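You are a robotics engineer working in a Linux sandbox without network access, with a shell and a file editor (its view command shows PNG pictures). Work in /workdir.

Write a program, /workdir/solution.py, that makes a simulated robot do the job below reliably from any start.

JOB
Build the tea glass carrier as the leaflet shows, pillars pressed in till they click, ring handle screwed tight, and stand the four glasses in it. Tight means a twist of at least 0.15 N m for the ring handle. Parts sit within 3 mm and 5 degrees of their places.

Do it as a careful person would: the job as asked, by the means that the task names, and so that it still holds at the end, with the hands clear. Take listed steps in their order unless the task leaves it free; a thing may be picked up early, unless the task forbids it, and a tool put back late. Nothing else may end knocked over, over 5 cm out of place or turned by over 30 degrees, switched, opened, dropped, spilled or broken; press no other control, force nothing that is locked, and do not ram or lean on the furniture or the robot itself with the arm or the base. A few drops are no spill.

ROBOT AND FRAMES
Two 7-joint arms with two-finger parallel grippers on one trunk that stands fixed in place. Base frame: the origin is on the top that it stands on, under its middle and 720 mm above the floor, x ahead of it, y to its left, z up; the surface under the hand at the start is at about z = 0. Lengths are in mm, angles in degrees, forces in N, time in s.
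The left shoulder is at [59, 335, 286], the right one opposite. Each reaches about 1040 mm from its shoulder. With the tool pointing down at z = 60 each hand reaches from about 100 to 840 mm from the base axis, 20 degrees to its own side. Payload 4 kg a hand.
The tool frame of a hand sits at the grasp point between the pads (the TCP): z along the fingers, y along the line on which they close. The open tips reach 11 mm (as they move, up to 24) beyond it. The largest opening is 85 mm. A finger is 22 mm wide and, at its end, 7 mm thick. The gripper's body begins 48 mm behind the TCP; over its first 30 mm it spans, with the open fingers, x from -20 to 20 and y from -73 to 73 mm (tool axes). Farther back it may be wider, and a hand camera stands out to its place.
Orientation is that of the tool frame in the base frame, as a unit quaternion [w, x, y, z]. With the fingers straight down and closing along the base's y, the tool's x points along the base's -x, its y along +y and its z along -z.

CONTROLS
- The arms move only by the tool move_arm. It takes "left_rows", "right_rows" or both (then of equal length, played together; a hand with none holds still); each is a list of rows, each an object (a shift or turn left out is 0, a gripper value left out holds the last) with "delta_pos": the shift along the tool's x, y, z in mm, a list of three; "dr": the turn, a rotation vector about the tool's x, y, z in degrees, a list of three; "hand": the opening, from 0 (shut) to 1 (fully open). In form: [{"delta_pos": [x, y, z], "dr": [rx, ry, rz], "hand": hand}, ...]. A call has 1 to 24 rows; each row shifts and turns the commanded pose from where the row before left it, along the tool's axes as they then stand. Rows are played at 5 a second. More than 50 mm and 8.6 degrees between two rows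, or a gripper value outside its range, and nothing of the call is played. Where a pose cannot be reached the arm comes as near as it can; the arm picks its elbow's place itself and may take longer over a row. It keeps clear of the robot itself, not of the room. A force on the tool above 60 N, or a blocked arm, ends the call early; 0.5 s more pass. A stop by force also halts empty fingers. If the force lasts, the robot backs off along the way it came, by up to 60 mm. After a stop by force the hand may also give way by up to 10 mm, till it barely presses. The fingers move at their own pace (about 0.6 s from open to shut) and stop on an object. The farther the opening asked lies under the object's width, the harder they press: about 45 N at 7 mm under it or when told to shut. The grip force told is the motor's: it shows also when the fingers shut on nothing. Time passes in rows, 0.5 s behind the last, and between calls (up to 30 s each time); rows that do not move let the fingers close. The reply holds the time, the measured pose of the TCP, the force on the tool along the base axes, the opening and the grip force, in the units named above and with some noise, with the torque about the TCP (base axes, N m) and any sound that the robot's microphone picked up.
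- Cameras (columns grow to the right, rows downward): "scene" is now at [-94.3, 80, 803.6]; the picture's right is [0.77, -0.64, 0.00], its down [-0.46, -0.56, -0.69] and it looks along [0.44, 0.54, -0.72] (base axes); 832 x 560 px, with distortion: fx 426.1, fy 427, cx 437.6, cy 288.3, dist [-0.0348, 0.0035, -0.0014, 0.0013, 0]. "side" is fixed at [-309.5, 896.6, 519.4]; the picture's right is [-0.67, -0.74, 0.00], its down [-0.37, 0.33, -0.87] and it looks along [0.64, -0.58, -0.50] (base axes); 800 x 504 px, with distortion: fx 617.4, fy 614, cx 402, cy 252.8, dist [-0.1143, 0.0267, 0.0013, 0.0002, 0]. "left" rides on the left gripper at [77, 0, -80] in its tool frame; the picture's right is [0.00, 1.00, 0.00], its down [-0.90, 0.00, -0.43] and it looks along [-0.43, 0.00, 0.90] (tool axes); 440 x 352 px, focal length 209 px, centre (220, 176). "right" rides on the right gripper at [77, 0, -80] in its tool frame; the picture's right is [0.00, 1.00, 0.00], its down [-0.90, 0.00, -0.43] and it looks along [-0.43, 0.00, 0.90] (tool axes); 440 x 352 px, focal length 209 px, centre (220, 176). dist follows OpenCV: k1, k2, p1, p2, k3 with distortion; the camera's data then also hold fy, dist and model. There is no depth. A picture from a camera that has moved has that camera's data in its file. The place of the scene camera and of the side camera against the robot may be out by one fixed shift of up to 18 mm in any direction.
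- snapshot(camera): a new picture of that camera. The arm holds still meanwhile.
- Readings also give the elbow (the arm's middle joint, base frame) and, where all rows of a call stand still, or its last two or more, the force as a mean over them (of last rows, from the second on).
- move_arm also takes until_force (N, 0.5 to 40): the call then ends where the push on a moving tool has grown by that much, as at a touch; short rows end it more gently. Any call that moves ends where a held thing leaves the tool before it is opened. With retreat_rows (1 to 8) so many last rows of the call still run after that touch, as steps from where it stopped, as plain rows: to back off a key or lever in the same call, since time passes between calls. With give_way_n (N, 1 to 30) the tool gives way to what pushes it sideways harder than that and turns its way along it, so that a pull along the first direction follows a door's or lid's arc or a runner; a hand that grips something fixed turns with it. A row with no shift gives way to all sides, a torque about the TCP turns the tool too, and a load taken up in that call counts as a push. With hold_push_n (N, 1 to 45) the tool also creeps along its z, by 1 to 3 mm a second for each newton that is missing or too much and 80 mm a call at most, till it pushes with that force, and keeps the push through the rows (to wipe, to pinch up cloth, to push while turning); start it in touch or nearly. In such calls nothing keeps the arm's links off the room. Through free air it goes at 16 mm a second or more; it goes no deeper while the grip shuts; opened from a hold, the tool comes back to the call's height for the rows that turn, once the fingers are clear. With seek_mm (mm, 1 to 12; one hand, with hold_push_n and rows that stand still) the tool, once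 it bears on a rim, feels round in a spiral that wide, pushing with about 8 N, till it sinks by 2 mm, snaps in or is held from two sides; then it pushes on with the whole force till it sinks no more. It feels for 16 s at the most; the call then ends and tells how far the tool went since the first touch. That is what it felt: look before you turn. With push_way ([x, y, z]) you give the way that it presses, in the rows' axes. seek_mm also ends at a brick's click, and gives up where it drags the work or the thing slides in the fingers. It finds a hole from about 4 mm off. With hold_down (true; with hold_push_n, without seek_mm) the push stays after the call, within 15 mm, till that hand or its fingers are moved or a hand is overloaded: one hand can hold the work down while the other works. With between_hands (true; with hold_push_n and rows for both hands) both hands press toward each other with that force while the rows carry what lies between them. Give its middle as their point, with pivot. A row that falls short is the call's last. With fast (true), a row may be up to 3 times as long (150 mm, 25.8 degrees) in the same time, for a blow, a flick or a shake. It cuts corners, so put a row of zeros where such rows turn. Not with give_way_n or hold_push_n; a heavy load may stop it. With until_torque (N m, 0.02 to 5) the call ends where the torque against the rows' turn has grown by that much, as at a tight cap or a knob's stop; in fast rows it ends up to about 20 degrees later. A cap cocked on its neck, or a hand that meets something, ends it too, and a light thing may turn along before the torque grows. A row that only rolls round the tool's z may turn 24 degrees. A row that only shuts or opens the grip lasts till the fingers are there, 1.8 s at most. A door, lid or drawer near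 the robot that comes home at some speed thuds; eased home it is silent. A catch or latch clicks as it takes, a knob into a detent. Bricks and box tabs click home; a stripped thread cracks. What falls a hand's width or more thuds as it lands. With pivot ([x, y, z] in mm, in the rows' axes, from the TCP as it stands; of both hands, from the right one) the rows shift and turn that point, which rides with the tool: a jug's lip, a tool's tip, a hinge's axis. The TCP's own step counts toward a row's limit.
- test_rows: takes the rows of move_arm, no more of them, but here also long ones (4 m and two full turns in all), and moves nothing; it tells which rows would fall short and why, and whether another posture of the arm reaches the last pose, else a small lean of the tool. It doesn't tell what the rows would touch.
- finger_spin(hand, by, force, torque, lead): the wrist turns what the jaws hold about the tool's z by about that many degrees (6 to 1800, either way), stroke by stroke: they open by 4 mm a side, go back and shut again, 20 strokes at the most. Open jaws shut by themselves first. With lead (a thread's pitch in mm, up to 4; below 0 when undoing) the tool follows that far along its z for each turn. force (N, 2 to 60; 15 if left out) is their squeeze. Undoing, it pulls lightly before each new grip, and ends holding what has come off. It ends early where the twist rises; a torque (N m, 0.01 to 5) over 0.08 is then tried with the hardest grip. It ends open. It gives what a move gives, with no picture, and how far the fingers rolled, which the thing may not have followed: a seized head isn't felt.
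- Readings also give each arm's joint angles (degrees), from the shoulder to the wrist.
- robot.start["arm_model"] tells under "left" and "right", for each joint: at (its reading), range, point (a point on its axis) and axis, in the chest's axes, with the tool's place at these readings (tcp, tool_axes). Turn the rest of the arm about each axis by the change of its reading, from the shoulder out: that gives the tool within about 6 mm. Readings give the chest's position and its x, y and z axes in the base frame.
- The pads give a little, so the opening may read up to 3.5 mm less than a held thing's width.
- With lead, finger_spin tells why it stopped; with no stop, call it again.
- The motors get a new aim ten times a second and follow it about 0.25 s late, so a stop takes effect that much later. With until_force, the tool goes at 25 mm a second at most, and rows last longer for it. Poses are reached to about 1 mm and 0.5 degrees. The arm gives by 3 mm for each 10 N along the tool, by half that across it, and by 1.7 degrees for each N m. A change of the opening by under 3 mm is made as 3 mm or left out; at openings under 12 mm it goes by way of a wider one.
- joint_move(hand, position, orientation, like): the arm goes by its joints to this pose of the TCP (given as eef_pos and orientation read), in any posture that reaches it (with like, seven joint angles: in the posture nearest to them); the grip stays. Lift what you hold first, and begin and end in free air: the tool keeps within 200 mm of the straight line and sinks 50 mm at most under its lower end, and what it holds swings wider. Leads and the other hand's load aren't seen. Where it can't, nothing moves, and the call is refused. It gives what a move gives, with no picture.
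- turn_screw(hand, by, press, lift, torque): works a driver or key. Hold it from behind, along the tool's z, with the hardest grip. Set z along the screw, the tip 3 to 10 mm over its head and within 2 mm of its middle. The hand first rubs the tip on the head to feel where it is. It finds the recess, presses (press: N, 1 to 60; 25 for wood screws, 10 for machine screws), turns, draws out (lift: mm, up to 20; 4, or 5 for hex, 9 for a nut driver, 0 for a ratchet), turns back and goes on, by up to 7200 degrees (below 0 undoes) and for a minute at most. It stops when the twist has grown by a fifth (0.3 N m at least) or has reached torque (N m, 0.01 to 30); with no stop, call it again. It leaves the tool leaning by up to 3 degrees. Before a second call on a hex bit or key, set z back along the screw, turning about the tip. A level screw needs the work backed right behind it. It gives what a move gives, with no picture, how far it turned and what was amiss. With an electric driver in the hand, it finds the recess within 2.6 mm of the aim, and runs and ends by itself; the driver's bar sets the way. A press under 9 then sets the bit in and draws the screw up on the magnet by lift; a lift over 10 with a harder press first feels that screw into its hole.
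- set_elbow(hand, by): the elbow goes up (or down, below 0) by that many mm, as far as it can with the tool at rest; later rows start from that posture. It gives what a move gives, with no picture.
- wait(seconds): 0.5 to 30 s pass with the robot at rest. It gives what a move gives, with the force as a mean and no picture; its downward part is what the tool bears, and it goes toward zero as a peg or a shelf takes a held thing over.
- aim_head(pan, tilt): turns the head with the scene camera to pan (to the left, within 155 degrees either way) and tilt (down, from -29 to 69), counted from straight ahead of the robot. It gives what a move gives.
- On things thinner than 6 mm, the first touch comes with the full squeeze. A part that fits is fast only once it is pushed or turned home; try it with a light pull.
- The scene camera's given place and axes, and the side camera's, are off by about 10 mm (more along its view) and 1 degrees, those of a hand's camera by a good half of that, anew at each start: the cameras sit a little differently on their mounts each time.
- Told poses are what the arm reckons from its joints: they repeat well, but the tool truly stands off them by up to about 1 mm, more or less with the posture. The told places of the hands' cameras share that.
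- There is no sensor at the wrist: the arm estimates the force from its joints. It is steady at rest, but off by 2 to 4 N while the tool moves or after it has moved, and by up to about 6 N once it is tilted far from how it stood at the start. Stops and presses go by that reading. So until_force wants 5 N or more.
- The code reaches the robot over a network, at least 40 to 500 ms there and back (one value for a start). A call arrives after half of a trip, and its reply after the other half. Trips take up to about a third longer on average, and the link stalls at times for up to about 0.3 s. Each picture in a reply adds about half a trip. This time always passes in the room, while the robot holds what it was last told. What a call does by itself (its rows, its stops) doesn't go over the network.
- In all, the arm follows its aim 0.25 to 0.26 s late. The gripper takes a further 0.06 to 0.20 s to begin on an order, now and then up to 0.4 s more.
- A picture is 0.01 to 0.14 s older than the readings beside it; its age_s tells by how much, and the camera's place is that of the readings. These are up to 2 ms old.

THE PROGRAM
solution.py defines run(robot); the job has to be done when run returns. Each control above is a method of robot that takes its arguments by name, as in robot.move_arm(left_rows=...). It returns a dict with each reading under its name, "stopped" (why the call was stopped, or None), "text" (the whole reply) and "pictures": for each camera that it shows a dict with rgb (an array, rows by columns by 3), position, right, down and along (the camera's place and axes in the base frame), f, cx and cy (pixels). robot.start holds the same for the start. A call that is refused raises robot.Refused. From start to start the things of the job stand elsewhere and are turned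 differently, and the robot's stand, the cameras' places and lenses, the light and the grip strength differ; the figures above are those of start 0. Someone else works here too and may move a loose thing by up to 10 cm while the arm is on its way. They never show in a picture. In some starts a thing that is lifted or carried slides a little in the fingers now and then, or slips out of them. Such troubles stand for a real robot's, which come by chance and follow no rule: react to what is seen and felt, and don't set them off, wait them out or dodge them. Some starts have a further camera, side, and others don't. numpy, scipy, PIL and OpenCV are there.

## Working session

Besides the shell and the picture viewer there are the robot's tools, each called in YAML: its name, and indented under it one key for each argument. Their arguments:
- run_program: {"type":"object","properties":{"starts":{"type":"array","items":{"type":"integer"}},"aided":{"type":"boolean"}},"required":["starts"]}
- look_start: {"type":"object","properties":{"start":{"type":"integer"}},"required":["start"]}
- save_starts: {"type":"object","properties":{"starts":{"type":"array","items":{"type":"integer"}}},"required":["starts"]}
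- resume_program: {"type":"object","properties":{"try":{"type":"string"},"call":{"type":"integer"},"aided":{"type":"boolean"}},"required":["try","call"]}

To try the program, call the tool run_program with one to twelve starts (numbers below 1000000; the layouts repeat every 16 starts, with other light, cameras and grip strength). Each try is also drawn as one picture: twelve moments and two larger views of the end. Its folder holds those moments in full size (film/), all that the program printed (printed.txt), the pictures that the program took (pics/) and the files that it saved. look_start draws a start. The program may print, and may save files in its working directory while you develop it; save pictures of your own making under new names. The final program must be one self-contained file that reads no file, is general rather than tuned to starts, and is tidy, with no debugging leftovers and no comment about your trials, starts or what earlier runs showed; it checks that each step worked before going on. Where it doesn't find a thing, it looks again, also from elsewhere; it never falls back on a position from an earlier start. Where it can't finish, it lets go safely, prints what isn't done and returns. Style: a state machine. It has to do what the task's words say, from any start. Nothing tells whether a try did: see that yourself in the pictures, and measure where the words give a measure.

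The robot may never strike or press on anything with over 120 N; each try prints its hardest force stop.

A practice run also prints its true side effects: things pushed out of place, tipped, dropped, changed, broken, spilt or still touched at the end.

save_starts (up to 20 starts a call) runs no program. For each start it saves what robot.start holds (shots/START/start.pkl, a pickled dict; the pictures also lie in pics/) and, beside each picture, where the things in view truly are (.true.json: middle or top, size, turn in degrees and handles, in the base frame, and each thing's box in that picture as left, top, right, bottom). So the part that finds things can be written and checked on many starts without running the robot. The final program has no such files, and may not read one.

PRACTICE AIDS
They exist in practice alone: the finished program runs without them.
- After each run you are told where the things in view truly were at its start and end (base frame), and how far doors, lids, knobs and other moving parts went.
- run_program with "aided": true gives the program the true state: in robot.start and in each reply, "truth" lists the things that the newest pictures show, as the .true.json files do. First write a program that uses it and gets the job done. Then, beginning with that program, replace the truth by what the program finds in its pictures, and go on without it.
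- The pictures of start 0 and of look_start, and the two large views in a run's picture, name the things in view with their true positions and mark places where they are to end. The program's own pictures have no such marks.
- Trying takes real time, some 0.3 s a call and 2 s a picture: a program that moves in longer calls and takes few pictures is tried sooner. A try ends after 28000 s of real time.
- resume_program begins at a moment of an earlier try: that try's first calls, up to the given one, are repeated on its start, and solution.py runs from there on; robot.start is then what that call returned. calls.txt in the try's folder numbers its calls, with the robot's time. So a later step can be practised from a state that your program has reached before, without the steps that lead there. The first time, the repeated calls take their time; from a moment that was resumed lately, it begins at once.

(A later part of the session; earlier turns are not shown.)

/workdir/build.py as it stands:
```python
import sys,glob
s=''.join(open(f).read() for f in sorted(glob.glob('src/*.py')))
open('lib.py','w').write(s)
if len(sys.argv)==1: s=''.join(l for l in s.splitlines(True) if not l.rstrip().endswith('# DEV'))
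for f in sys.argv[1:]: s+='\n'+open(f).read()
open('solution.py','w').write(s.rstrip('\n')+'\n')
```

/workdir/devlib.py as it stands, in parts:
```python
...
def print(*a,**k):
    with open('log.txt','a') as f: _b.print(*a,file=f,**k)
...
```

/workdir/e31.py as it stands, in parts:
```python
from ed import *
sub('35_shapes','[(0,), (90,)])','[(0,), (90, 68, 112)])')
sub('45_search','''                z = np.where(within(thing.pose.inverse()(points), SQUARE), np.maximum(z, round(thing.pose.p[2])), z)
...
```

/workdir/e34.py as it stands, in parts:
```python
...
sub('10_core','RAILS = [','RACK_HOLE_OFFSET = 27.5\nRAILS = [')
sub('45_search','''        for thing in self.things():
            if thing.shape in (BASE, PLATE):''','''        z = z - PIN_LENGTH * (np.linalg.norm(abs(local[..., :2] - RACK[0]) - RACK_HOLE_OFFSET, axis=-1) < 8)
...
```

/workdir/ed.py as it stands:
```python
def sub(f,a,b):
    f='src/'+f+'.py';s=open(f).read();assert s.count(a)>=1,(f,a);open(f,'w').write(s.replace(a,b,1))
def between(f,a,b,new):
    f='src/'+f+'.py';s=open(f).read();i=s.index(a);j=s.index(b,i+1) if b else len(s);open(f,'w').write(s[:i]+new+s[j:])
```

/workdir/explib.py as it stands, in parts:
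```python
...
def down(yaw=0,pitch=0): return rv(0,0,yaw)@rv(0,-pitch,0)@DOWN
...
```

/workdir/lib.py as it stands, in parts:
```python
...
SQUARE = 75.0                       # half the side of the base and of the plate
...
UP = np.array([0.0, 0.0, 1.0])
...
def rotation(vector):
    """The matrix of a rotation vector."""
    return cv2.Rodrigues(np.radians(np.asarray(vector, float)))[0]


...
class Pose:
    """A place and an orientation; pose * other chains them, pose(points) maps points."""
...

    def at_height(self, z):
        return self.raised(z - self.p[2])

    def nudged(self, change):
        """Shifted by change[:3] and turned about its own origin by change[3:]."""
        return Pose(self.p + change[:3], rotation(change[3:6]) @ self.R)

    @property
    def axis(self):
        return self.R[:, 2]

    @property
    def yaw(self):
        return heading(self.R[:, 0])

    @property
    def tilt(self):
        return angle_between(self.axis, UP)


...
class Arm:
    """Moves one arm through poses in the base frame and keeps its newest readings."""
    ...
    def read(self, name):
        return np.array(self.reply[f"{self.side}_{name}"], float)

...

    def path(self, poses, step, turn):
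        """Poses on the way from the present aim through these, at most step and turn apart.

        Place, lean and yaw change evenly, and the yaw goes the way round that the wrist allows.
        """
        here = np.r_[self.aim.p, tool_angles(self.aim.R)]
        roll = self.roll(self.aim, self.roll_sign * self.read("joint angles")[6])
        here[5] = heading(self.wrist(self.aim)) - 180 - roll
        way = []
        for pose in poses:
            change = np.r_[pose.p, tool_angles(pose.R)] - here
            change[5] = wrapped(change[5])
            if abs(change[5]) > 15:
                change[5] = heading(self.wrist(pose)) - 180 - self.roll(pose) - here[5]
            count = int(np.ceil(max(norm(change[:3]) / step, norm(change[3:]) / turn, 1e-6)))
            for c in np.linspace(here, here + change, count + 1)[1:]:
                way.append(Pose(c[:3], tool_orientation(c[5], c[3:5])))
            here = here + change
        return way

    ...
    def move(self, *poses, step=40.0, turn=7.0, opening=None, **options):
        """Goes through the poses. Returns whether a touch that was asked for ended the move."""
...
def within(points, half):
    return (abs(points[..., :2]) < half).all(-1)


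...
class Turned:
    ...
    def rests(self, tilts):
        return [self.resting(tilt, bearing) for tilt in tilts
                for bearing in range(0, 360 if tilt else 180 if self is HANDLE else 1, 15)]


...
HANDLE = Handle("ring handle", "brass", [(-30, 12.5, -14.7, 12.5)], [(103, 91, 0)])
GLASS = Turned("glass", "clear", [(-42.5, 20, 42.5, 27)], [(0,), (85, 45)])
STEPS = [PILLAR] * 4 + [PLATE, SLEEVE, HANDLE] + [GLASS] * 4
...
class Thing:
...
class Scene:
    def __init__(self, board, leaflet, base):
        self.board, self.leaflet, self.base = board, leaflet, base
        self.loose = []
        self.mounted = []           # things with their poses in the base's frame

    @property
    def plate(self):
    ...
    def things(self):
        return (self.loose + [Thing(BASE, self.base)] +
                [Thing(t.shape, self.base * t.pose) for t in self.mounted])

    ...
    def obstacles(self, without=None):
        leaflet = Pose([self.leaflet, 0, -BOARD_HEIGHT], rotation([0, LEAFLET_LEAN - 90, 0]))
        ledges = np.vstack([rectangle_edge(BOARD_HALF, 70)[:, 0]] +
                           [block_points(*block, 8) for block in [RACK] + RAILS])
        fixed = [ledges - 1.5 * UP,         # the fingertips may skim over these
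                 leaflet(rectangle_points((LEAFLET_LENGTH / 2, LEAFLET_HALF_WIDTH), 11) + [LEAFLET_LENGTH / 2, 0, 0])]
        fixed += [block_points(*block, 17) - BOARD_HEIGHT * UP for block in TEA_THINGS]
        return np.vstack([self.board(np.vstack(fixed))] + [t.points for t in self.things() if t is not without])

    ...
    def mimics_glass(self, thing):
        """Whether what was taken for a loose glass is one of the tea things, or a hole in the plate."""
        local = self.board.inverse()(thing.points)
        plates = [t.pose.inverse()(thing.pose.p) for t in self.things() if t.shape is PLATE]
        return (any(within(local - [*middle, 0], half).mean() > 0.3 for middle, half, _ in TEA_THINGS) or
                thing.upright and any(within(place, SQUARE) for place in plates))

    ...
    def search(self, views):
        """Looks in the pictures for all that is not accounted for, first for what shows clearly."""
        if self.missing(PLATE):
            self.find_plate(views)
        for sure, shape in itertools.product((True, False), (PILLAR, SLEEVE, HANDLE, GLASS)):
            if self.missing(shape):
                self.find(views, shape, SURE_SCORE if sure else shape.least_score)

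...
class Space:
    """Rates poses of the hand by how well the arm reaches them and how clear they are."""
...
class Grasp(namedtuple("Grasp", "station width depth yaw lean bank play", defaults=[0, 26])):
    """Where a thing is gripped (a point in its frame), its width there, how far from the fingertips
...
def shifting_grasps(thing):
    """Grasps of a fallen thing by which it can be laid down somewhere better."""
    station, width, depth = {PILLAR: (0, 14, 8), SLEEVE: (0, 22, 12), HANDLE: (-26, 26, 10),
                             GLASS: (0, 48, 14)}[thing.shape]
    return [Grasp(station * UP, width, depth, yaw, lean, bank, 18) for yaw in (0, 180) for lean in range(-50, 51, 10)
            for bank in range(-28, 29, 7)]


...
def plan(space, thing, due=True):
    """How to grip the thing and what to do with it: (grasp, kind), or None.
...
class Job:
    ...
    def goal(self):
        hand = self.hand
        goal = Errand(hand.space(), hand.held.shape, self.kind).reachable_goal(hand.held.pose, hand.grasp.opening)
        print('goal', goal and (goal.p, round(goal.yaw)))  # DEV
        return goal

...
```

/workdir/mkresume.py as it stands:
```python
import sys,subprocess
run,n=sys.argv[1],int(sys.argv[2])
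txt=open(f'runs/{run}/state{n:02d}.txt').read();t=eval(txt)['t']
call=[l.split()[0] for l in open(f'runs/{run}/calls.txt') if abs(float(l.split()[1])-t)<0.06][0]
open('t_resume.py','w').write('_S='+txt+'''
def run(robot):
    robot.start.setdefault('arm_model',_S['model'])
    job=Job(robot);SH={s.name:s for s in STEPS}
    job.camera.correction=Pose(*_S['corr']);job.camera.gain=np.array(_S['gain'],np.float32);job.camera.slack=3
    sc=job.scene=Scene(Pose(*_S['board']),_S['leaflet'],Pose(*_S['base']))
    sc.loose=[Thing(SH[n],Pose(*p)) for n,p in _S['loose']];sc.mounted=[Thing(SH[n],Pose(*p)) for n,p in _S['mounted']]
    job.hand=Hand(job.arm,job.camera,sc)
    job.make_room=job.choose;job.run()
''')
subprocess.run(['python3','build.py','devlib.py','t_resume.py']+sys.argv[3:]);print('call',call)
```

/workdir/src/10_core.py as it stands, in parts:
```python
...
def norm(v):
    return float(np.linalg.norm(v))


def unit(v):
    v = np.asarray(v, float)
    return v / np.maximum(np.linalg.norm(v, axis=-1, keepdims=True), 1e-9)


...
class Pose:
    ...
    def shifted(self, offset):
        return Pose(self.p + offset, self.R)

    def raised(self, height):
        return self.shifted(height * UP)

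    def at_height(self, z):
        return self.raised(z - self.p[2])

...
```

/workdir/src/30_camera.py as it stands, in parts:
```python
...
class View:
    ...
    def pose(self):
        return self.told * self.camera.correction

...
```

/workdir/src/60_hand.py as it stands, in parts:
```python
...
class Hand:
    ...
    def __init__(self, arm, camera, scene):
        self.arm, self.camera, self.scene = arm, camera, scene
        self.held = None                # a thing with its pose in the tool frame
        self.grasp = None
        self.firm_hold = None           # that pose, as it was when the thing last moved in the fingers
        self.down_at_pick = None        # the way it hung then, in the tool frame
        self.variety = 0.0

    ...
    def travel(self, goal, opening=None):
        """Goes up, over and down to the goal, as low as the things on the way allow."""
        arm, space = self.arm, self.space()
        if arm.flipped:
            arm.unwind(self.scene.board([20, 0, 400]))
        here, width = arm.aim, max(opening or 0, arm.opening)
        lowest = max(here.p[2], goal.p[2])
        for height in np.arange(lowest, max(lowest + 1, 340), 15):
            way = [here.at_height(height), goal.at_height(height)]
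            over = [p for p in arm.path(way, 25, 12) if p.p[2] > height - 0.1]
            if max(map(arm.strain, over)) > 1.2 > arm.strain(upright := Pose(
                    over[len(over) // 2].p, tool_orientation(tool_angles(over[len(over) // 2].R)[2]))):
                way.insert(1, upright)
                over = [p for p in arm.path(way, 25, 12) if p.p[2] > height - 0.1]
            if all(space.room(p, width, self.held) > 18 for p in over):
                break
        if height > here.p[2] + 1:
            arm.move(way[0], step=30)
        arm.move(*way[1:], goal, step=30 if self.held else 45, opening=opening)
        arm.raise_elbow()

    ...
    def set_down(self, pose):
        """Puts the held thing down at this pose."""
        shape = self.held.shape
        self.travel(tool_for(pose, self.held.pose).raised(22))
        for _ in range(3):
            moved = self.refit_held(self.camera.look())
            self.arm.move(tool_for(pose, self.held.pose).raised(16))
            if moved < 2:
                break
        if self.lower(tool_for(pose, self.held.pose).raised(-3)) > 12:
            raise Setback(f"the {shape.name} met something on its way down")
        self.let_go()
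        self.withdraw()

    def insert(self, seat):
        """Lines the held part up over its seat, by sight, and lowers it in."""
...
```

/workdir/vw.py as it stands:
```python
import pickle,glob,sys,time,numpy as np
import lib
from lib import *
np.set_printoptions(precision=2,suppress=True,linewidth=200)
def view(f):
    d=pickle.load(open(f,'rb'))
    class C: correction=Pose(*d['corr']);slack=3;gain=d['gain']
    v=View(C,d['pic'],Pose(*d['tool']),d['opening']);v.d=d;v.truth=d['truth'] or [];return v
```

```bash
cd /workdir && python3 - <<'E'
from ed import *
sub('20_arm','''    def path(self, poses, step, turn):''','''    def skirt(self, pose, height):
        """The way from this pose up to this height, bent outward where a held thing would meet the shoulder."""
        out = (pose.p - self.shoulder) * [1, 1, 0]
        aside = max(0.0, 180 - norm(out)) * unit(out)
        return [pose.at_height(max(pose.p[2], min(height, 185))), pose.shifted(aside).at_height(height)]

    def path(self, poses, step, turn):''')
sub('60_hand','''            way = [here.at_height(height), goal.at_height(height)]
''','''            up, down = (arm.skirt(end, height) if self.held else [end.at_height(height)] for end in (here, goal))
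            way = up + down[::-1]
''')
sub('60_hand','way.insert(1, upright)','way.insert(len(up), upright)')
sub('60_hand','''        if height > here.p[2] + 1:
            arm.move(way[0], step=30)
        arm.move(*way[1:], goal,''','''        if norm(up[-1].p - here.p) > 1:
            arm.move(*up, step=30)
        arm.move(*way[len(up):], goal,''')
sub('60_hand','''        """Puts the held thing down at this pose."""
        shape = self.held.shape
''','''        """Puts the held thing down at this pose.

        An early touch marks the spot as taken. If it comes at the next spot too, it is the hold that is
        not as thought, and the thing is let go where it touches.
        """
        shape, scene = self.held.shape, self.scene
''')
sub('60_hand','''.raised(-3)) > 12:
''','''.raised(-3)) > 12 and not scene.taken:
            scene.taken = [pose(shape.skin)]
''')
sub('60_hand','''        self.held = None

    def withdraw''','''        self.held, self.scene.taken = None, []

    def withdraw''')
sub('45_search','''        self.mounted = []           # things with their poses in the base's frame
''','''        self.mounted = []           # things with their poses in the base's frame
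        self.taken = []             # sets of points where the held thing could not be set down
''')
sub('45_search','''        return np.vstack([self.board(np.vstack(fixed))] + [t.points for t in self.things() if t is not without])''',
'''        things = [t.points for t in self.things() if t is not without]
        return np.vstack([self.board(np.vstack(fixed))] + things + self.taken)''')
E
python3 mkresume.py 034_start4015 10; sed -n '/def travel/,/def look(/p' src/60_hand.py
```

```text
call 595
    def travel(self, goal, opening=None):
        """Goes up, over and down to the goal, as low as the things on the way allow."""
        arm, space = self.arm, self.space()
        if arm.flipped:
            arm.unwind(self.scene.board([20, 0, 400]))
        here, width = arm.aim, max(opening or 0, arm.opening)
        lowest = max(here.p[2], goal.p[2])
        for height in np.arange(lowest, max(lowest + 1, 340), 15):
            up, down = (arm.skirt(end, height) if self.held else [end.at_height(height)] for end in (here, goal))
            way = up + down[::-1]
            over = [p for p in arm.path(way, 25, 12) if p.p[2] > height - 0.1]
            if max(map(arm.strain, over)) > 1.2 > arm.strain(upright := Pose(
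                    over[len(over) // 2].p, tool_orientation(tool_angles(over[len(over) // 2].R)[2]))):
                way.insert(len(up), upright)
                over = [p for p in arm.path(way, 25, 12) if p.p[2] > height - 0.1]
            if all(space.room(p, width, self.held) > 18 for p in over):
                break
        if norm(up[-1].p - here.p) > 1:
            arm.move(*up, step=30)
        arm.move(*way[len(up):], goal, step=30 if self.held else 45, opening=opening)
        arm.raise_elbow()

    def look(self):
```

resume_program:
  try: "034_start4015"
  call: 595
  aided: true

```text
start 4015: the program ran to its end; ended at 928 s after 143 calls; force stops 0; side effects: none; picture: runs/036_start4015/film.png
truly, at the start (base frame, mm): teal hole plate middle [249.0, 225.0, 22.0], turned -90.0 degrees; red sleeve middle [499.0, 113.0, 34.0], turned 28.0 degrees; tea glass middle [130.0, 406.0, 23.0], turned 108.0 degrees; tea glass middle [299.0, 380.0, 52.0], turned -90.0 degrees; tea glass middle [420.0, 386.0, 52.0], turned -36.0 degrees; tea glass middle [506.0, 340.0, 52.0], turned 0.0 degrees; brass pillar middle [217.0, 107.0, 41.0], turned -90.0 degrees; brass pillar middle [217.0, 52.0, 41.0], turned -90.0 degrees; brass pillar middle [272.0, 107.0, 41.0], turned -90.0 degrees; brass pillar middle [272.0, 52.0, 41.0], turned -90.0 degrees; ring handle middle [484.0, 20.0, 13.0], turned -171.0 degrees; mug middle [383.0, 575.0, 124.0], turned -128.0 degrees; tea cup middle [472.0, 581.0, 116.0], turned -97.0 degrees; mug middle [314.0, 582.0, 124.0], turned -114.0 degrees; serving tray middle [450.0, 650.0, 100.0], turned -90.0 degrees; tea cup middle [547.0, 574.0, 116.0], turned -92.0 degrees
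truly, at the end (base frame, mm): teal hole plate middle [433.0, 224.0, 74.0], turned -90.0 degrees; red sleeve middle [433.0, 225.0, 102.0], turned 45.0 degrees; tea glass middle [393.0, 265.0, 72.0], turned 55.0 degrees; tea glass middle [473.0, 265.0, 72.0], turned -105.0 degrees; tea glass middle [392.0, 184.0, 72.0], turned -66.0 degrees; tea glass middle [473.0, 184.0, 72.0], turned 45.0 degrees; brass pillar middle [433.0, 289.0, 49.0], turned -75.0 degrees; brass pillar middle [369.0, 225.0, 49.0], turned -45.0 degrees; brass pillar middle [497.0, 224.0, 49.0], turned -90.0 degrees; brass pillar middle [433.0, 161.0, 49.0], turned -45.0 degrees; ring handle middle [433.0, 225.0, 157.0], turned -113.0 degrees; carrier base middle [433.0, 225.0, 73.0], turned -90.0 degrees; glass carrier leaflet middle [665.0, 225.0, 133.0], turned -90.0 degrees; pale parts board middle [344.0, 225.0, 11.0], turned -90.0 degrees; tea bag middle [382.0, -325.0, 4.0], turned 24.0 degrees; saucer middle [275.0, -270.0, 9.0], turned -90.0 degrees
```

```bash
cd /workdir && cat runs/036_start4015/log.txt | cut -c1-170 | head -60; cat o40.py; cat o32.py
```

```text
== choose 745.2
== fetch 745.2
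refit glass [129.62 406.43  22.5 ] d [ 0.33  0.33 -1.05] tilt 83.7 sup 0.75 n 257 score 0.54
      v2 true-est [ 0.4 -0.4 -1.6] tilt 85/83.7
STAND cost 100.0
LAY cost 7.21218091492131
plan LAY Grasp(station=array([0., 0., 0.]), width=48, depth=14, yaw=180, lean=30, bank=7, play=18)
refit glass [129.51 406.25  22.5 ] d [-0.11 -0.17 -2.06] tilt 84.0 sup 0.77 n 342 score 0.61
      v3 true-est [ 0.5 -0.3 -1.3] tilt 85/84.0
refit glass [129.44 406.15  22.57] d [-0.07 -0.1  -1.73] tilt 84.0 sup 0.78 n 427 score 0.62
      v4 true-est [ 0.6 -0.1 -1.3] tilt 85/84.0
gripped 48.5 39.8 [0.7 0.1 1.5] [-0.8   0.59 -0.17]
== put_down 793.4
goal (array([390.37,  59.41,  32.61]), -150)
elbow 117 555.0 [-0.86  0.4  -0.67] [  5.3  50.7 -29.   93.9  -2.5  55.7 124. ]
held glass [-0.58 -0.17  7.4 ] firm 0.57 slid 0.51 swung 0.46 moved 0.34 48.5
      v5 true-est [ 0.5  1.4 -1.9] tilt 87/85.3 moved 0.2
lower [ 0.72 -0.21  4.35] [-0.8 -1.3  1.2] stopped in row 6 (left hand): the force on the tool changed by as much as was asked; the commanded pose now lies on the row's l
== fetch 818.1
refit glass [390.99  57.92  33.52] d [ 0.62 -1.49  0.91] tilt 83.4 sup 0.82 n 256 score 0.62
      v8 true-est [ 1.   2.1 -1.7] tilt 85/83.4
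STAND cost 0.8689504497476752
plan STAND Grasp(station=array([ 0.,  0., 14.]), width=50, depth=14, yaw=180, lean=-20, bank=0, play=26)
refit glass [390.96  57.96  33.1 ] d [-0.02  0.04 -0.65] tilt 83.9 sup 0.84 n 331 score 0.69
      v9 true-est [ 1.   2.  -1.4] tilt 85/83.9
refit glass [390.98  58.08  32.7 ] d [ 0.02  0.12 -0.69] tilt 84.3 sup 0.85 n 401 score 0.71
      v10 true-est [ 1.   1.9 -1.1] tilt 85/84.3
gripped 49.9 39.1 [ 0.2 -0.6  0.8] [ 0.01 -0.36  0.08]
== put_down 841.7
goal (array([414.02,  59.59,  51.49]), 40)
held glass [-11.62  -0.02  17.03] firm 0.57 slid 0.60 swung 0.44 moved 0.51 49.9
      v11 true-est [-1.8 -0.3  0.1] tilt 1/1.2 moved 4.4
held glass [-15.41  -0.04  18.72] firm 0.72 slid 0.76 swung 0.64 moved 0.51 49.9
      v12 true-est [-1.3 -0.5  4.6] tilt 0/0.4 moved 4.2
held glass [-15.65  -0.04  18.63] firm 0.84 slid 0.77 swung 0.73 moved 0.51 49.9
      v13 true-est [-1.2 -0.4  4.3] tilt 0/0.3 moved 0.3
lower [ 0.54  0.23 -1.58] [0.1 1.7 2.9] stopped in row 6 (left hand): the force on the tool changed by as much as was asked; the commanded pose now lies on the row's line
== fetch 860.9
refit glass [413.92  58.71  51.49] d [-0.1  -0.88 -0.  ] tilt 0.0 sup 1.00 n 37 score 0.79
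      v14 true-est [-0.9  0.3  0.5] tilt 0/0.0
MOUNT cost 1.0447249205906388
plan MOUNT Grasp(station=array([ 0.,  0., 32.]), width=54, depth=12, yaw=225, lean=-10, bank=0, play=26)
refit glass [413.42  58.63  51.5 ] d [-0.5  -0.08 -0.  ] tilt 0.0 sup 0.92 n 101 score 0.67
      v15 true-est [-0.4  0.4  0.5] tilt 0/0.0
refit glass [413.27  58.54  51.49] d [-0.16 -0.1  -0.01] tilt 0.0 sup 0.84 n 169 score 0.53
      v16 true-est [-0.3  0.5  0.5] tilt 0/0.0
gripped 53.3 32.3 [-0.1 -0.1  1.6] [-0.2   0.76 -0.17]
== mount 881.2
goal (array([393.35, 264.3 ,  71.48]), 75)
held glass [ 4.76  0.01 40.22] firm 0.74 slid 0.66 swung 0.62 moved 0.47 53.3
      v17 true-est [-0.6 -0.  -0.7] tilt 0/0.1 moved 0.1
base [434.24 223.61  76.99] 0.20 sup 1.00 n 40
held glass [ 4.68  0.08 40.19] firm 0.74 slid 0.66 swung 0.62 moved 0.44 53.3
      v18 true-est [-0.1  0.6  0.5] tilt 0/0.1 moved 0.2
base [434.36 223.72  76.99] 0.13 sup 1.00 n 76
lower [0.72 0.21 0.03] [ 0.1 -0.2  2.1] stopped in row 14 (left hand): the force on the tool changed by as much as was asked; the commanded pose now lies on the row's lin
lower [0.32 1.21 0.43] [-1.   0.3  1.9] stopped in row 2 (left hand): the force on the tool changed by as much as was asked; the commanded pose now lies on the row's line
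== check 903.6
base [433.94 223.95  76.99] 0.18 sup 1.00 n 26
seated? glass 1 [ 0.87 -0.27 -0.57] tilt 1.0 score 0.62
from o32 import *
R={4008:([(492,227),(430,161),(426,289),(364,223)],[(428,225)]*2,[(469,187),(389,185),(386,264),(468,267)]),
4010:([(365,225),(429,161),(428,289),(493,225)],[(429,225)]*2,[(468,185),(389,184),(387,265),(468,266)]),
4011:([(376,238),(314,172),(442,176),(380,110)],[(378,174)]*2,[(418,135),(418,215),(340,133),(337,212)]),
4012:([(365,223),(428,288),(430,160),(493,225)],[(429,224)]*2,[(389,182),(468,265),(389,264),(470,184)]),
4013:([(448,177),(320,170),(387,110),(380,238)],[(384,174)]*2,[(342,212),(425,135),(346,131),(421,215)]),
4014:([(364,216),(418,289),(438,163),(491,236)],[(428,226)]*2,[(394,180),(462,271),(473,192),(382,259)]),
4016:([(432,361),(495,426),(367,424),(430,489)],[(431,425)]*2,[(472,386),(391,384),(390,465),(470,466)]),
4017:([(367,225),(432,288),(495,223),(430,160)],[(431,224)]*2,[(471,183),(392,184),(392,264),(472,264)]),
4018:([(430,161),(364,223),(492,227),(426,289)],[(428,225)]*2,[(468,187),(389,183),(387,263),(466,266)]),
4019:([(371,173),(499,173),(435,237),(435,109)],[(435,173)]*2,[(474,133),(475,213),(395,213),(395,132)])}
for k,v in R.items(): print(k,abs(offs(*v)[0]))
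import numpy as np,pickle,glob,sys
np.set_printoptions(precision=1,suppress=True,linewidth=200)
def offs(P,mid,G):
    P=np.array(P,float);c=np.vstack([P,mid]).mean(0)
    z=((P-c)@[1,1j])**4;a=np.angle(z.mean())/4
    g=((np.array(G,float)-c)@[1,1j])*np.exp(-1j*a)
    return g-40*(np.sign(g.real)+1j*np.sign(g.imag)),g
R={208:([(434,361),(433,489),(498,425),(370,424)],[(435,425),(434,425),(434,425)],[(394,384),(475,466),(394,463),(474,384)]),
209:([(368,222),(432,287),(433,159),(496,223)],[(433,223),(432,223),(432,223)],[(392,261),(473,263),(475,183),(396,181)]),
210:([(430,287),(369,219),(437,159),(497,226)],[(433,223),(433,223),(433,223)],[(396,180),(472,264),(391,258),(477,183)]),
211:([(428,235),(436,107),(496,175),(368,167)],[(433,171),(432,171),(432,171)],[(474,133),(470,213),(389,208),(394,129)]),
212:([(432,160),(432,288),(368,224),(496,224)],[(433,224),(432,224),(432,224)],[(473,263),(393,263),(392,184),(473,184)]),
213:([(365,224),(429,160),(493,224),(428,288)],[(428,223),(429,224),(429,224)],[(387,263),(469,263),(388,183),(469,184)]),
214:([(496,275),(432,338),(368,274),(433,210)],[(433,274),(432,274),(432,274)],[(393,314),(474,315),(473,234),(391,235)]),
215:([(429,287),(365,224),(429,159),(493,223)],[(429,224),(429,223),(429,223)],[(389,182),(469,263),(470,183),(387,264)]),
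216:([(494,226),(428,287),(366,221),(432,159)],[(430,223)]*3,[(389,261),(468,264),(391,182),(471,184)]),
217:([(494,227),(428,289),(366,224),(432,161)],[(431,226),(430,225),(430,225)],[(392,184),(470,267),(390,265),(472,186)]),
218:([(367,225),(495,225),(432,289),(431,161)],[(431,225)]*3,[(392,265),(473,265),(471,185),(392,185)]),
219:([(379,235),(446,174),(386,107),(319,167)],[(382,171),(383,171),(382,171)],[(346,126),(420,212),(426,132),(341,208)])}
if __name__=='__main__':
  for k,v in R.items(): print(k,abs(offs(*v)[0]))
  A=[]
  for r in sorted(r for a in ('017','018','025','026') for r in glob.glob('runs/'+a+'*')):
    for f in sorted(glob.glob(r+'/view*.pkl'))[::-1][:5]:
        T=pickle.load(open(f,'rb'))['truth'] or []
        P=[t['centre'][:2] for t in T if t['name']=='brass pillar' and abs(t['centre'][2]-49)<2]
        G=[t['centre'][:2] for t in T if t['name']=='tea glass' and abs(t['centre'][2]-72)<3]
        M=[t['centre'][:2] for t in T if t['name'] in('carrier base','ring handle')]
        if len(P)==4 and len(G)==4:
            o=offs(P,M,G)[0];A+=list(abs(o));print(r[5:],abs(o),[t.get('tilt') for t in T if t['name']=='tea glass']);break
  print(np.percentile(A,[50,90,99,100]))
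```

```bash
cd /workdir && cat > t_noskirt.py <<'E'
Arm.skirt=lambda self,pose,height:[pose.at_height(height)]
E
python3 mkresume.py 034_start4015 10 t_noskirt.py
```

```text
call 595
```

resume_program:
  try: "034_start4015"
  call: 595
  aided: true

```text
start 4015: the program ran to its end; ended at 2501 s after 1031 calls; force stops 0; side effects: none; picture: runs/037_start4015/film.png
truly, at the start (base frame, mm): teal hole plate middle [249.0, 225.0, 22.0], turned -90.0 degrees; red sleeve middle [499.0, 113.0, 34.0], turned 28.0 degrees; tea glass middle [130.0, 406.0, 23.0], turned 108.0 degrees; tea glass middle [299.0, 380.0, 52.0], turned -90.0 degrees; tea glass middle [420.0, 386.0, 52.0], turned -36.0 degrees; tea glass middle [506.0, 340.0, 52.0], turned 0.0 degrees; brass pillar middle [217.0, 107.0, 41.0], turned -90.0 degrees; brass pillar middle [217.0, 52.0, 41.0], turned -90.0 degrees; brass pillar middle [272.0, 107.0, 41.0], turned -90.0 degrees; brass pillar middle [272.0, 52.0, 41.0], turned -90.0 degrees; ring handle middle [484.0, 20.0, 13.0], turned -171.0 degrees; mug middle [383.0, 575.0, 124.0], turned -128.0 degrees; tea cup middle [472.0, 581.0, 116.0], turned -97.0 degrees; mug middle [314.0, 582.0, 124.0], turned -114.0 degrees; serving tray middle [450.0, 650.0, 100.0], turned -90.0 degrees; tea cup middle [547.0, 574.0, 116.0], turned -92.0 degrees
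truly, at the end (base frame, mm): teal hole plate middle [433.0, 224.0, 74.0], turned -90.0 degrees; red sleeve middle [433.0, 225.0, 102.0], turned 45.0 degrees; tea glass middle [108.0, 406.0, 43.0], turned 13.0 degrees; tea glass middle [473.0, 265.0, 72.0], turned -105.0 degrees; tea glass middle [392.0, 184.0, 72.0], turned -66.0 degrees; tea glass middle [473.0, 184.0, 72.0], turned 45.0 degrees; brass pillar middle [433.0, 289.0, 49.0], turned -75.0 degrees; brass pillar middle [369.0, 225.0, 49.0], turned -45.0 degrees; brass pillar middle [433.0, 161.0, 49.0], turned -45.0 degrees; ring handle middle [433.0, 225.0, 157.0], turned -113.0 degrees; pale parts board middle [344.0, 225.0, 11.0], turned -90.0 degrees; saucer middle [275.0, -105.0, 9.0], turned -90.0 degrees; tea bag middle [382.0, -325.0, 4.0], turned 24.0 degrees; saucer middle [275.0, -270.0, 9.0], turned -90.0 degrees; milk jug middle [480.0, -200.0, 50.0], turned 60.0 degrees; teaspoon middle [380.0, -110.0, 7.0], turned 93.0 degrees
```

```bash
cd /workdir && cat runs/037_start4015/log.txt | grep -a -v "^seated\|^rim\|^off seat\|^base\|^board\|^elbow" | cut -c1-170 | head -70; tail -3 runs/037_start4015/log.txt
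```

```text
== choose 745.2
== fetch 745.2
refit glass [129.74 406.52  22.4 ] d [ 0.45  0.42 -1.15] tilt 83.9 sup 0.75 n 257 score 0.55
      v2 true-est [ 0.3 -0.5 -1.4] tilt 85/83.9
STAND cost 100.0
LAY cost 7.268988813582769
plan LAY Grasp(station=array([0., 0., 0.]), width=48, depth=14, yaw=180, lean=30, bank=7, play=18)
refit glass [129.59 406.25  22.4 ] d [-0.15 -0.27 -1.98] tilt 84.5 sup 0.76 n 342 score 0.62
      v3 true-est [ 0.4 -0.2 -1. ] tilt 85/84.5
refit glass [129.48 406.05  22.43] d [-0.11 -0.2  -1.58] tilt 84.2 sup 0.77 n 427 score 0.62
      v4 true-est [ 0.5 -0.1 -1.2] tilt 85/84.2
gripped 48.0 40.0 [ 1.4 -0.1  2.2] [-0.55 -0.1  -0.15]
== put_down 792.0
goal (array([390.37,  59.41,  32.61]), -150)
held glass [-0.43  0.02  7.45] firm 0.14 slid 0.09 swung 0.04 moved -0.18 47.5
      v5 true-est [-13.7  -7.6   9. ] tilt 171/84.9 moved 0.1
lower [-0.62  0.17 15.69] [ 1.9 -1.1  0.9] stopped in row 3 (left hand): the force on the tool changed by as much as was asked; the commanded pose now lies on the row's l
Setback: the glass met something on its way down.
== recover 811.9
held glass [-0.43 -0.04  7.44] firm 0.14 slid 0.07 swung 0.03 moved -0.21 47.5
      v6 true-est [-13.9  -7.1   9.7] tilt 172/85.1 moved 0.1
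== put_down 814.8
goal None
held glass [-0.41 -0.01  7.45] firm -0.03 slid -0.05 swung -0.11 moved -0.35 47.5
      v7 true-est [-16.2   1.3  10.2] tilt 171/83.6 moved 0.1
lower [ 1.52 -1.3  14.17] [ 0.9 -2.5 -0.6] stopped in row 5 (left hand): the force on the tool changed by as much as was asked; the commanded pose now lies on the row's l
== fetch 838.6
refit glass [130.94 407.42  23.04] d [ 1.45  1.37 -1.15] tilt 83.5 sup 0.35 n 256 score 0.04
      v10 true-est [-21.5  -0.1  18.8] tilt 180/84.2
Setback: the glass is not where it was.
== recover 852.1
== survey 856.9
UNWIND [132.4  28.9  74.2 136.4  13.8  38.3 -70.7]
UNWOUND [24.3  1.   5.4 86.8 -0.1 92.2  0.9] [364.4 224.1 409. ]
== choose 1060.0
Setback: no glass is in sight.
== recover 1060.0
== survey 1094.8
== choose 1295.4
Setback: no glass is in sight.
== recover 1295.4
== survey 1330.5
UNWIND [175.5 -35.2 122.3  85.7  30.2  75.6   3.9]
UNWOUND [29.6  0.6 10.7 87.2  0.  91.9  1.1] [364.4 223.8 409. ]
== choose 1479.4
Setback: no glass is in sight.
== recover 1479.4
== survey 1514.2
UNWIND [119.8  18.6 150.4 136.8  -2.4  46.1 -27.5]
UNWOUND [24.9  1.1  6.2 86.7 -0.1 92.3  1.1] [365.  224.1 409.3]
== choose 1694.0
Setback: no glass is in sight.
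== recover 1694.0
== survey 1728.9
UNWIND [ 65.4 -34.7 125.7 108.2  -1.7  71.9  91.3]
UNWOUND [24.7  1.1  6.  86.6 -0.2 92.3  1.4] [365.2 223.8 409.3]
UNWIND [ 92.3 -42.2 127.4  94.4  -2.8  66.7  71.9]
UNWOUND [24.3  1.1  5.5 86.6 -0.2 92.3  1.3] [364.9 223.4 409.4]
== choose 1903.9
Setback: no glass is in sight.
== recover 1903.9
== survey 1938.7
== choose 2122.7
Setback: no glass is in sight.
== recover 2122.7
== survey 2157.5
UNWIND [-128.2  -22.7 -134.3  104.7    5.8   71.7  -69. ]
UNWOUND [  5.3   1.7 -14.2  86.1   0.5  92.4   0.5] [364.9 224.  409.4]
UNWIND [ 85.  -24.7 132.  102.5  -0.4  76.9  77.4]
UNWOUND [35.6  0.7 17.1 87.1 -0.3 92.2  1.3] [365.  223.6 409.6]
Setback: no glass is in sight.
== finish 2468.1
Not done: 1 x glass.
```

```bash
cd /workdir && python3 - <<'E'
from ed import *
sub('35_shapes','[(0,), (85, 45)])','[(0,), (85, 45, 180)])')
sub('35_shapes','range(0, 360 if tilt else 180','range(0, 360 if tilt % 180 else 180')
sub('45_search','''                thing.upright and any(within(place, SQUARE) for place in plates))''','''                not 12 < thing.pose.tilt < 168 and any(within(place, SQUARE) for place in plates))''')
E
python3 build.py; ls runs/037_start4015/state*; grep -a -n "== survey\|== choose" runs/037_start4015/log.txt | head; cat > o43.py <<'E'
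from vw import *
import lib,builtins
lib.print=lambda *a,**k:None
r='runs/037_start4015';S=eval(open(r+'/state10_2.txt').read())
F=sorted(glob.glob(r+'/view*.pkl'));V=[view(f) for f in F[11:45]];V=[v for v in V if v.d['t']<1060]
SH={s.name:s for s in STEPS}
for n in (15,len(V)):
    sc=Scene(Pose(*S['board']),S['leaflet'],Pose(*S['base']));sc.mounted=[Thing(SH[n],Pose(*p)) for n,p in S['mounted']]
    t=time.time();sc.search(V[:n]);builtins.print(n,time.time()-t)
    for t in sc.loose: builtins.print(t.shape.name,t.pose.p,round(t.pose.tilt),round(t.score,3))
E
python3 o43.py
```

```text
runs/037_start4015/state10.txt
runs/037_start4015/state10_2.txt
runs/037_start4015/state10_3.txt
runs/037_start4015/state10_4.txt
runs/037_start4015/state10_5.txt
runs/037_start4015/state10_6.txt
runs/037_start4015/state10_7.txt
runs/037_start4015/state10_8.txt
runs/037_start4015/state10_9.txt
1:== choose 745.2
32:== survey 856.9
49:== choose 1060.0
52:== survey 1094.8
67:== choose 1295.4
70:== survey 1330.5
88:== choose 1479.4
91:== survey 1514.2
112:== choose 1694.0
115:== survey 1728.9
15 53.01366829872131
glass [110.15 405.54  40.48] 179 0.516
33 55.18043112754822
glass [109.08 406.03  40.59] 180 0.505
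```

```bash
cd /workdir && python3 mkresume.py 034_start4015 10 t_noskirt.py; cp solution.py /tmp/s1.py; python3 - <<'E'
import re
txt=open('/workdir/runs/037_start4015/state10_2.txt').read();S=eval(txt);print(S['t'],S['model'] is None)
print([l for l in open('/workdir/runs/037_start4015/calls.txt') if 850<float(l.split()[1])<860])
E
```

```text
call 595
1060.0 False
['660 850.5 s move_arm\n', '661 852.1 s move_arm\n', '662 852.1 s snapshot\n', '663 853.6 s move_arm\n', '664 854.4 s move_arm\n', '665 855.5 s move_arm\n', '666 856.9 s move_arm\n', '667 858.3 s move_arm\n']
```

resume_program:
  try: "034_start4015"
  call: 595
  aided: true

```text
start 4015: the program ran to its end; ended at 1239 s after 319 calls; force stops 0; side effects: none; picture: runs/038_start4015/film.png
truly, at the start (base frame, mm): teal hole plate middle [249.0, 225.0, 22.0], turned -90.0 degrees; red sleeve middle [499.0, 113.0, 34.0], turned 28.0 degrees; tea glass middle [130.0, 406.0, 23.0], turned 108.0 degrees; tea glass middle [299.0, 380.0, 52.0], turned -90.0 degrees; tea glass middle [420.0, 386.0, 52.0], turned -36.0 degrees; tea glass middle [506.0, 340.0, 52.0], turned 0.0 degrees; brass pillar middle [217.0, 107.0, 41.0], turned -90.0 degrees; brass pillar middle [217.0, 52.0, 41.0], turned -90.0 degrees; brass pillar middle [272.0, 107.0, 41.0], turned -90.0 degrees; brass pillar middle [272.0, 52.0, 41.0], turned -90.0 degrees; ring handle middle [484.0, 20.0, 13.0], turned -171.0 degrees; mug middle [383.0, 575.0, 124.0], turned -128.0 degrees; tea cup middle [472.0, 581.0, 116.0], turned -97.0 degrees; mug middle [314.0, 582.0, 124.0], turned -114.0 degrees; serving tray middle [450.0, 650.0, 100.0], turned -90.0 degrees; tea cup middle [547.0, 574.0, 116.0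], turned -92.0 degrees
truly, at the end (base frame, mm): teal hole plate middle [433.0, 224.0, 74.0], turned -90.0 degrees; red sleeve middle [433.0, 225.0, 102.0], turned 45.0 degrees; tea glass middle [394.0, 264.0, 72.0], turned 69.0 degrees; tea glass middle [473.0, 265.0, 72.0], turned -105.0 degrees; tea glass middle [392.0, 184.0, 72.0], turned -66.0 degrees; tea glass middle [473.0, 184.0, 72.0], turned 45.0 degrees; brass pillar middle [369.0, 225.0, 49.0], turned -45.0 degrees; brass pillar middle [433.0, 161.0, 49.0], turned -45.0 degrees; ring handle middle [433.0, 225.0, 157.0], turned -113.0 degrees; carrier base middle [433.0, 225.0, 73.0], turned -90.0 degrees; glass carrier leaflet middle [665.0, 225.0, 133.0], turned -90.0 degrees; pale parts board middle [344.0, 225.0, 11.0], turned -90.0 degrees; tea bag middle [382.0, -325.0, 4.0], turned 24.0 degrees; saucer middle [275.0, -270.0, 9.0], turned -90.0 degrees; milk jug middle [480.0, -200.0, 50.0], turned 60.0 degrees; tea bag middle [460.0, -325.0, 4.0], turned -70.0 degrees
```

```bash
cd /workdir && cat runs/038_start4015/log.txt | grep -a -v "^seated\|^rim\|^off seat\|^base\|^board\|^elbow" | cut -c1-150 | sed -n 12,90p
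```

```text
gripped 48.0 39.8 [ 0.7 -1.1  0.4] [0.04 0.29 0.63]
== put_down 792.1
goal (array([390.37,  59.41,  32.61]), -150)
held glass [-0.27 -0.01  8.46] firm -0.02 slid -0.06 swung -0.10 moved -0.25 47.5
      v5 true-est [-8.4 -3.8  8.2] tilt 149/84.9 moved 0.0
lower [-0.02 -0.36 20.67] [-1.  -0.3  1.9] stopped in row 2 (left hand): the force on the tool changed by as much as was asked; the commanded pose now
Setback: the glass met something on its way down.
== recover 812.0
held glass [-0.3  -0.01  8.45] firm -0.00 slid -0.08 swung -0.11 moved -0.30 47.5
      v6 true-est [-7.6 -3.5  8.4] tilt 150/84.9 moved 0.0
== put_down 814.9
goal None
held glass [-0.28 -0.    8.45] firm -0.16 slid -0.18 swung -0.24 moved -0.22 47.5
      v7 true-est [-8.9  0.   9.5] tilt 148/83.8 moved 0.0
lower [ 0.43  0.32 19.73] [-0.6 -1.3  1.9] stopped in row 2 (left hand): the force on the tool changed by as much as was asked; the commanded pose now
== fetch 841.3
UNWIND [-149.9  -33.8 -109.   140.4  -13.4   50.9 -122.8]
UNWOUND [ -7.8   1.7 -27.5  86.3   0.7  91.9   0. ] [363.  224.1 409.2]
refit glass [129.52 406.97  27.07] d [0.02 0.8  2.85] tilt 91.4 sup 0.45 n 257 score 0.24
      v10 true-est [22.5 -1.   1. ] tilt 94/91.4
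STAND cost 100.0
LAY cost 7.856206945068911
LAY cost 8.686015161387722
LAY cost 8.703437553056467
LAY cost 9.07988907001235
plan LAY Grasp(station=array([0., 0., 0.]), width=48, depth=14, yaw=180, lean=30, bank=7, play=18)
UNWIND [-137.7  -29.7 -112.   138.5  -11.9   47.4 -173.8]
UNWOUND [ -3.2   1.7 -23.1  86.2   0.8  92.2   0. ] [362.9 224.1 408.8]
refit glass [129.75 406.78  28.18] d [ 0.23 -0.18  0.19] tilt 91.6 sup 0.44 n 342 score 0.23
      v11 true-est [22.3 -0.8  0.8] tilt 94/91.6
refit glass [129.88 406.63  28.32] d [ 0.13 -0.15  0.14] tilt 91.9 sup 0.45 n 427 score 0.28
      v12 true-est [22.1 -0.6  0.6] tilt 94/91.9
gripped 52.1 40.8 [ 0.  -0.4  1.5] [-0.64 -0.09 -0.16]
Setback: the fingers did not close on the glass.
== recover 906.1
== survey 911.0
   glass [152.39 405.62  26.87] 92 0.53
== choose 1019.7
== fetch 1019.7
refit glass [151.15 406.06  25.82] d [-1.24  0.45 -1.05] tilt 92.6 sup 0.75 n 259 score 0.57
      v33 true-est [ 0.9 -0.1  0.1] tilt 94/92.6
STAND cost 100.0
LAY cost 10.617862986980995
plan LAY Grasp(station=array([0., 0., 0.]), width=48, depth=14, yaw=180, lean=20, bank=14, play=18)
refit glass [151.05 406.    26.15] d [-0.09 -0.07 -2.77] tilt 92.6 sup 0.74 n 344 score 0.52
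      v34 true-est [0.9 0.  0.1] tilt 94/92.6
refit glass [151.21 406.2   27.1 ] d [ 0.16  0.2  -1.8 ] tilt 92.9 sup 0.75 n 428 score 0.58
      v35 true-est [ 0.8 -0.2 -0.1] tilt 94/92.9
gripped 48.7 39.9 [-1.1  1.1  2.6] [-0.35  0.29 -0.66]
== put_down 1085.6
goal (array([404.2 ,  59.16,  32.62]), -150)
held glass [-0.14 -0.09  7.22] firm 0.71 slid 0.68 swung 0.62 moved 0.41 48.7
      v36 true-est [ 0.8  1.7 -0.4] tilt 86/85.0 moved 0.2
lower [0.35 0.75 3.62] [-1.6  1.   1.4] stopped in row 6 (left hand): the force on the tool changed by as much as was asked; the commanded pose now li
== fetch 1110.0
refit glass [401.88  61.84  30.35] d [-2.33  2.68 -2.27] tilt 82.4 sup 0.80 n 256 score 0.49
      v39 true-est [ 2.1  3.2 -2.5] tilt 85/82.4
STAND cost 1.1773307603358898
plan STAND Grasp(station=array([ 0.,  0., 14.]), width=50, depth=14, yaw=180, lean=-25, bank=0, play=26)
refit glass [402.23  62.74  32.65] d [ 0.36  0.9  -1.82] tilt 83.6 sup 0.83 n 329 score 0.67
      v40 true-est [ 1.8  2.3 -1.6] tilt 85/83.6
refit glass [402.35  62.85  32.48] d [ 0.12  0.11 -1.14] tilt 84.0 sup 0.85 n 397 score 0.71
      v41 true-est [ 1.6  2.2 -1.3] tilt 85/84.0
gripped 50.4 40.1 [1.  2.  0.5] [-0.4  -0.28  0.15]
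== put_down 1142.6
goal (array([404.  ,  59.4 ,  51.49]), 40)
held glass [-11.01  -0.06  18.1 ] firm 0.48 slid 0.78 swung 0.42 moved 0.54 50.4
      v42 true-est [-1.3 -1.1  0.5] tilt 2/1.1 moved 3.8
held glass [-11.21  -0.06  18.05] firm 0.90 slid 0.82 swung 0.78 moved 0.53 50.4
      v43 true-est [-0.5 -0.9  0.9] tilt 1/0.4 moved 0.3
lower [0.34 0.18 2.79] [-1.5  3.2  3. ] stopped in row 6 (left hand): the force on the tool changed by as much as was asked; the commanded pose now li
== fetch 1160.0
refit glass [403.72  58.43  51.49] d [-0.28 -0.97  0.  ] tilt 0.0 sup 0.90 n 58 score 0.67
      v44 true-est [-0.7  0.6  0.5] tilt 0/0.0
MOUNT cost 1.5430910535580764
plan MOUNT Grasp(station=array([ 0.,  0., 32.]), width=54, depth=12, yaw=225, lean=-10, bank=0, play=26)
refit glass [403.58  58.26  51.5 ] d [-0.14 -0.17 -0.  ] tilt 0.0 sup 0.89 n 122 score 0.65
      v45 true-est [-0.6  0.7  0.5] tilt 0/0.0
refit glass [403.45  58.21  51.5 ] d [-0.13 -0.04 -0.  ] tilt 0.0 sup 0.84 n 190 score 0.53
```

```bash
cd /workdir && python3 mkresume.py 034_start4015 10 && sed -i 's/job.make_room=job.choose/sc.loose=[];job.make_room=job.survey/' t_resume.py && python3 build.py devlib.py t_resume.py && tail -3 solution.py | cut -c1-200
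```

```text
call 595
    sc.loose=[Thing(SH[n],Pose(*p)) for n,p in _S['loose']];sc.mounted=[Thing(SH[n],Pose(*p)) for n,p in _S['mounted']]
    job.hand=Hand(job.arm,job.camera,sc)
    sc.loose=[];job.make_room=job.survey;job.run()
```

resume_program:
  try: "037_start4015"
  call: 666
  aided: true

```text
start 4015: the program ran to its end; ended at 2245 s after 788 calls; force stops 0; side effects: none; picture: runs/039_start4015/film.png
truly, at the start (base frame, mm): teal hole plate middle [249.0, 225.0, 22.0], turned -90.0 degrees; red sleeve middle [499.0, 113.0, 34.0], turned 28.0 degrees; tea glass middle [130.0, 406.0, 23.0], turned 108.0 degrees; tea glass middle [299.0, 380.0, 52.0], turned -90.0 degrees; tea glass middle [420.0, 386.0, 52.0], turned -36.0 degrees; tea glass middle [506.0, 340.0, 52.0], turned 0.0 degrees; brass pillar middle [217.0, 107.0, 41.0], turned -90.0 degrees; brass pillar middle [217.0, 52.0, 41.0], turned -90.0 degrees; brass pillar middle [272.0, 107.0, 41.0], turned -90.0 degrees; brass pillar middle [272.0, 52.0, 41.0], turned -90.0 degrees; ring handle middle [484.0, 20.0, 13.0], turned -171.0 degrees; mug middle [383.0, 575.0, 124.0], turned -128.0 degrees; tea cup middle [472.0, 581.0, 116.0], turned -97.0 degrees; mug middle [314.0, 582.0, 124.0], turned -114.0 degrees; serving tray middle [450.0, 650.0, 100.0], turned -90.0 degrees; tea cup middle [547.0, 574.0, 116.0], turned -92.0 degrees
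truly, at the end (base frame, mm): teal hole plate middle [433.0, 224.0, 74.0], turned -90.0 degrees; red sleeve middle [433.0, 225.0, 102.0], turned 45.0 degrees; tea glass middle [108.0, 406.0, 43.0], turned 13.0 degrees; tea glass middle [473.0, 265.0, 72.0], turned -105.0 degrees; tea glass middle [392.0, 184.0, 72.0], turned -66.0 degrees; tea glass middle [473.0, 184.0, 72.0], turned 45.0 degrees; brass pillar middle [433.0, 289.0, 49.0], turned -75.0 degrees; brass pillar middle [369.0, 225.0, 49.0], turned -45.0 degrees; brass pillar middle [433.0, 161.0, 49.0], turned -45.0 degrees; ring handle middle [433.0, 225.0, 157.0], turned -113.0 degrees; mug middle [314.0, 582.0, 124.0], turned -114.0 degrees; tea bag middle [382.0, -325.0, 4.0], turned 24.0 degrees; mug middle [383.0, 575.0, 124.0], turned -128.0 degrees; saucer middle [275.0, -270.0, 9.0], turned -90.0 degrees; milk jug middle [480.0, -200.0, 50.0], turned 60.0 degrees; tea bag middle [460.0, -325.0, 4.0], turned -70.0 degrees
```

```bash
cd /workdir && cat runs/039_start4015/log.txt | grep -a -v "^seated\|^rim\|^off seat\|^base\|^board\|^elbow" | cut -c1-150 | head -50
```

```text
== survey 856.9
   glass [108.89 407.21  40.68] 180 0.5
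== choose 952.1
== fetch 952.1
refit glass [108.45 406.55  41.58] d [-0.44 -0.66  0.9 ] tilt 179.2 sup 0.68 n 192 score 0.41
      v20 true-est [-0.4 -0.6  0.1] tilt 180/179.2
STAND cost 100.0
LAY cost 100.0
STAND cost 100.0
LAY cost 11.514986712411542
LAY cost 100.0
Setback: the hand finds no way to the glass.
== recover 992.8
== survey 1000.1
   glass [108.92 407.28  40.73] 180 0.51
== choose 1093.5
== fetch 1093.5
refit glass [108.41 406.67  41.44] d [-0.51 -0.62  0.7 ] tilt 179.1 sup 0.69 n 194 score 0.41
      v41 true-est [-0.4 -0.7  0.1] tilt 180/179.1
STAND cost 100.0
LAY cost 100.0
STAND cost 100.0
LAY cost 11.578374246010945
LAY cost 100.0
Setback: the hand finds no way to the glass.
== recover 1134.2
== survey 1141.8
   glass [108.86 405.76  39.19] 179 0.51
== choose 1198.3
== fetch 1198.3
refit glass [109.25 406.52  38.89] d [ 0.39  0.77 -0.3 ] tilt 179.7 sup 0.75 n 198 score 0.54
      v59 true-est [-1.2 -0.5  0.4] tilt 180/179.7
STAND cost 100.0
LAY cost 100.0
STAND cost 100.0
LAY cost 100.0
Setback: the hand finds no way to the glass.
== recover 1247.0
== survey 1253.6
UNWIND [  61.5    4.4  132.   127.3  -10.    74.5 -104.8]
UNWOUND [26.   1.   7.3 86.8 -0.1 92.2  1.2] [365.1 224.4 408.8]
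   glass [109.76 406.05  40.32] 178 0.5
== choose 1325.8
== fetch 1325.8
refit glass [109.54 406.42  38.66] d [-0.22  0.38 -1.66] tilt 179.9 sup 0.76 n 197 score 0.56
      v77 true-est [-1.5 -0.4  0.4] tilt 180/179.9
STAND cost 100.0
LAY cost 100.0
STAND cost 100.0
LAY cost 100.0
```

```bash
cd /workdir && python3 - <<'E'
from ed import *
sub('50_plan','''    return [Grasp(station * UP, width, depth, yaw, lean, bank, 18) for yaw in (0, 180) for lean in range(-50, 51, 10)
            for bank in range(-28, 29, 7)]''','''    ways = [(yaw, 0) for yaw in range(0, 360, 10)] if thing.upended else itertools.product((0, 180), range(-28, 29, 7))
    return [Grasp(station * UP, width, depth, yaw, lean, bank, 18) for yaw, bank in ways for lean in range(-50, 51, 10)]''')
sub('45_search','''    @property
    def frame(self):''','''    @property
    def upended(self):
        return self.pose.tilt > 168

    @property
    def frame(self):''')
sub('45_search','''not 12 < thing.pose.tilt < 168 and any''','''(thing.upright or thing.upended) and any''')
E
python3 build.py; awk 'length>120' solution.py; cat > o44.py <<'E'
from vw import *
import lib,builtins
r='runs/037_start4015';S=eval(open(r+'/state10.txt').read())
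SH={s.name:s for s in STEPS}
class Rb:
    class Refused(Exception):pass
    start={'arm_model':S['model'],'chest position':[0,0.1,285.9],'left_eef_pos':[300,300,300],'left_orientation':[0,0,1,0],'left_joint angles':[0,10,0,90,0,80,0]}
    def test_rows(self,**k): return {'text':''}
arm=Arm(Rb(),'left')
for p in ([108.5,406.5,42.5],[400,60,51.5],[300,380,51.5],[250,225,51.5],[480,380,51.5]):
    sc=Scene(Pose(*S['board']),S['leaflet'],Pose(*S['base']));sc.mounted=[Thing(SH[n],Pose(*p)) for n,p in S['mounted']]
    t=Thing(GLASS,Pose(p,rotation([0,179.3,0])));sc.loose=[t]
    t0=time.time();print(p,plan(Space(arm,sc,0),t),time.time()-t0)
E
python3 o44.py
```

```text
STAND cost 100.0
LAY cost 100.0
STAND cost 100.0
LAY cost 100.0
[108.5, 406.5, 42.5] None 4.074775457382202
STAND cost 100.0
LAY cost 100.0
STAND cost 100.0
LAY cost 100.0
[400, 60, 51.5] None 26.022531270980835
STAND cost 100.0
LAY cost 100.0
STAND cost 100.0
LAY cost 100.0
[300, 380, 51.5] None 17.776344299316406
STAND cost 100.0
LAY cost 100.0
STAND cost 100.0
LAY cost 100.0
[250, 225, 51.5] None 15.124149560928345
STAND cost 100.0
LAY cost 100.0
STAND cost 100.0
LAY cost 100.0
[480, 380, 51.5] None 17.46681833267212
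```

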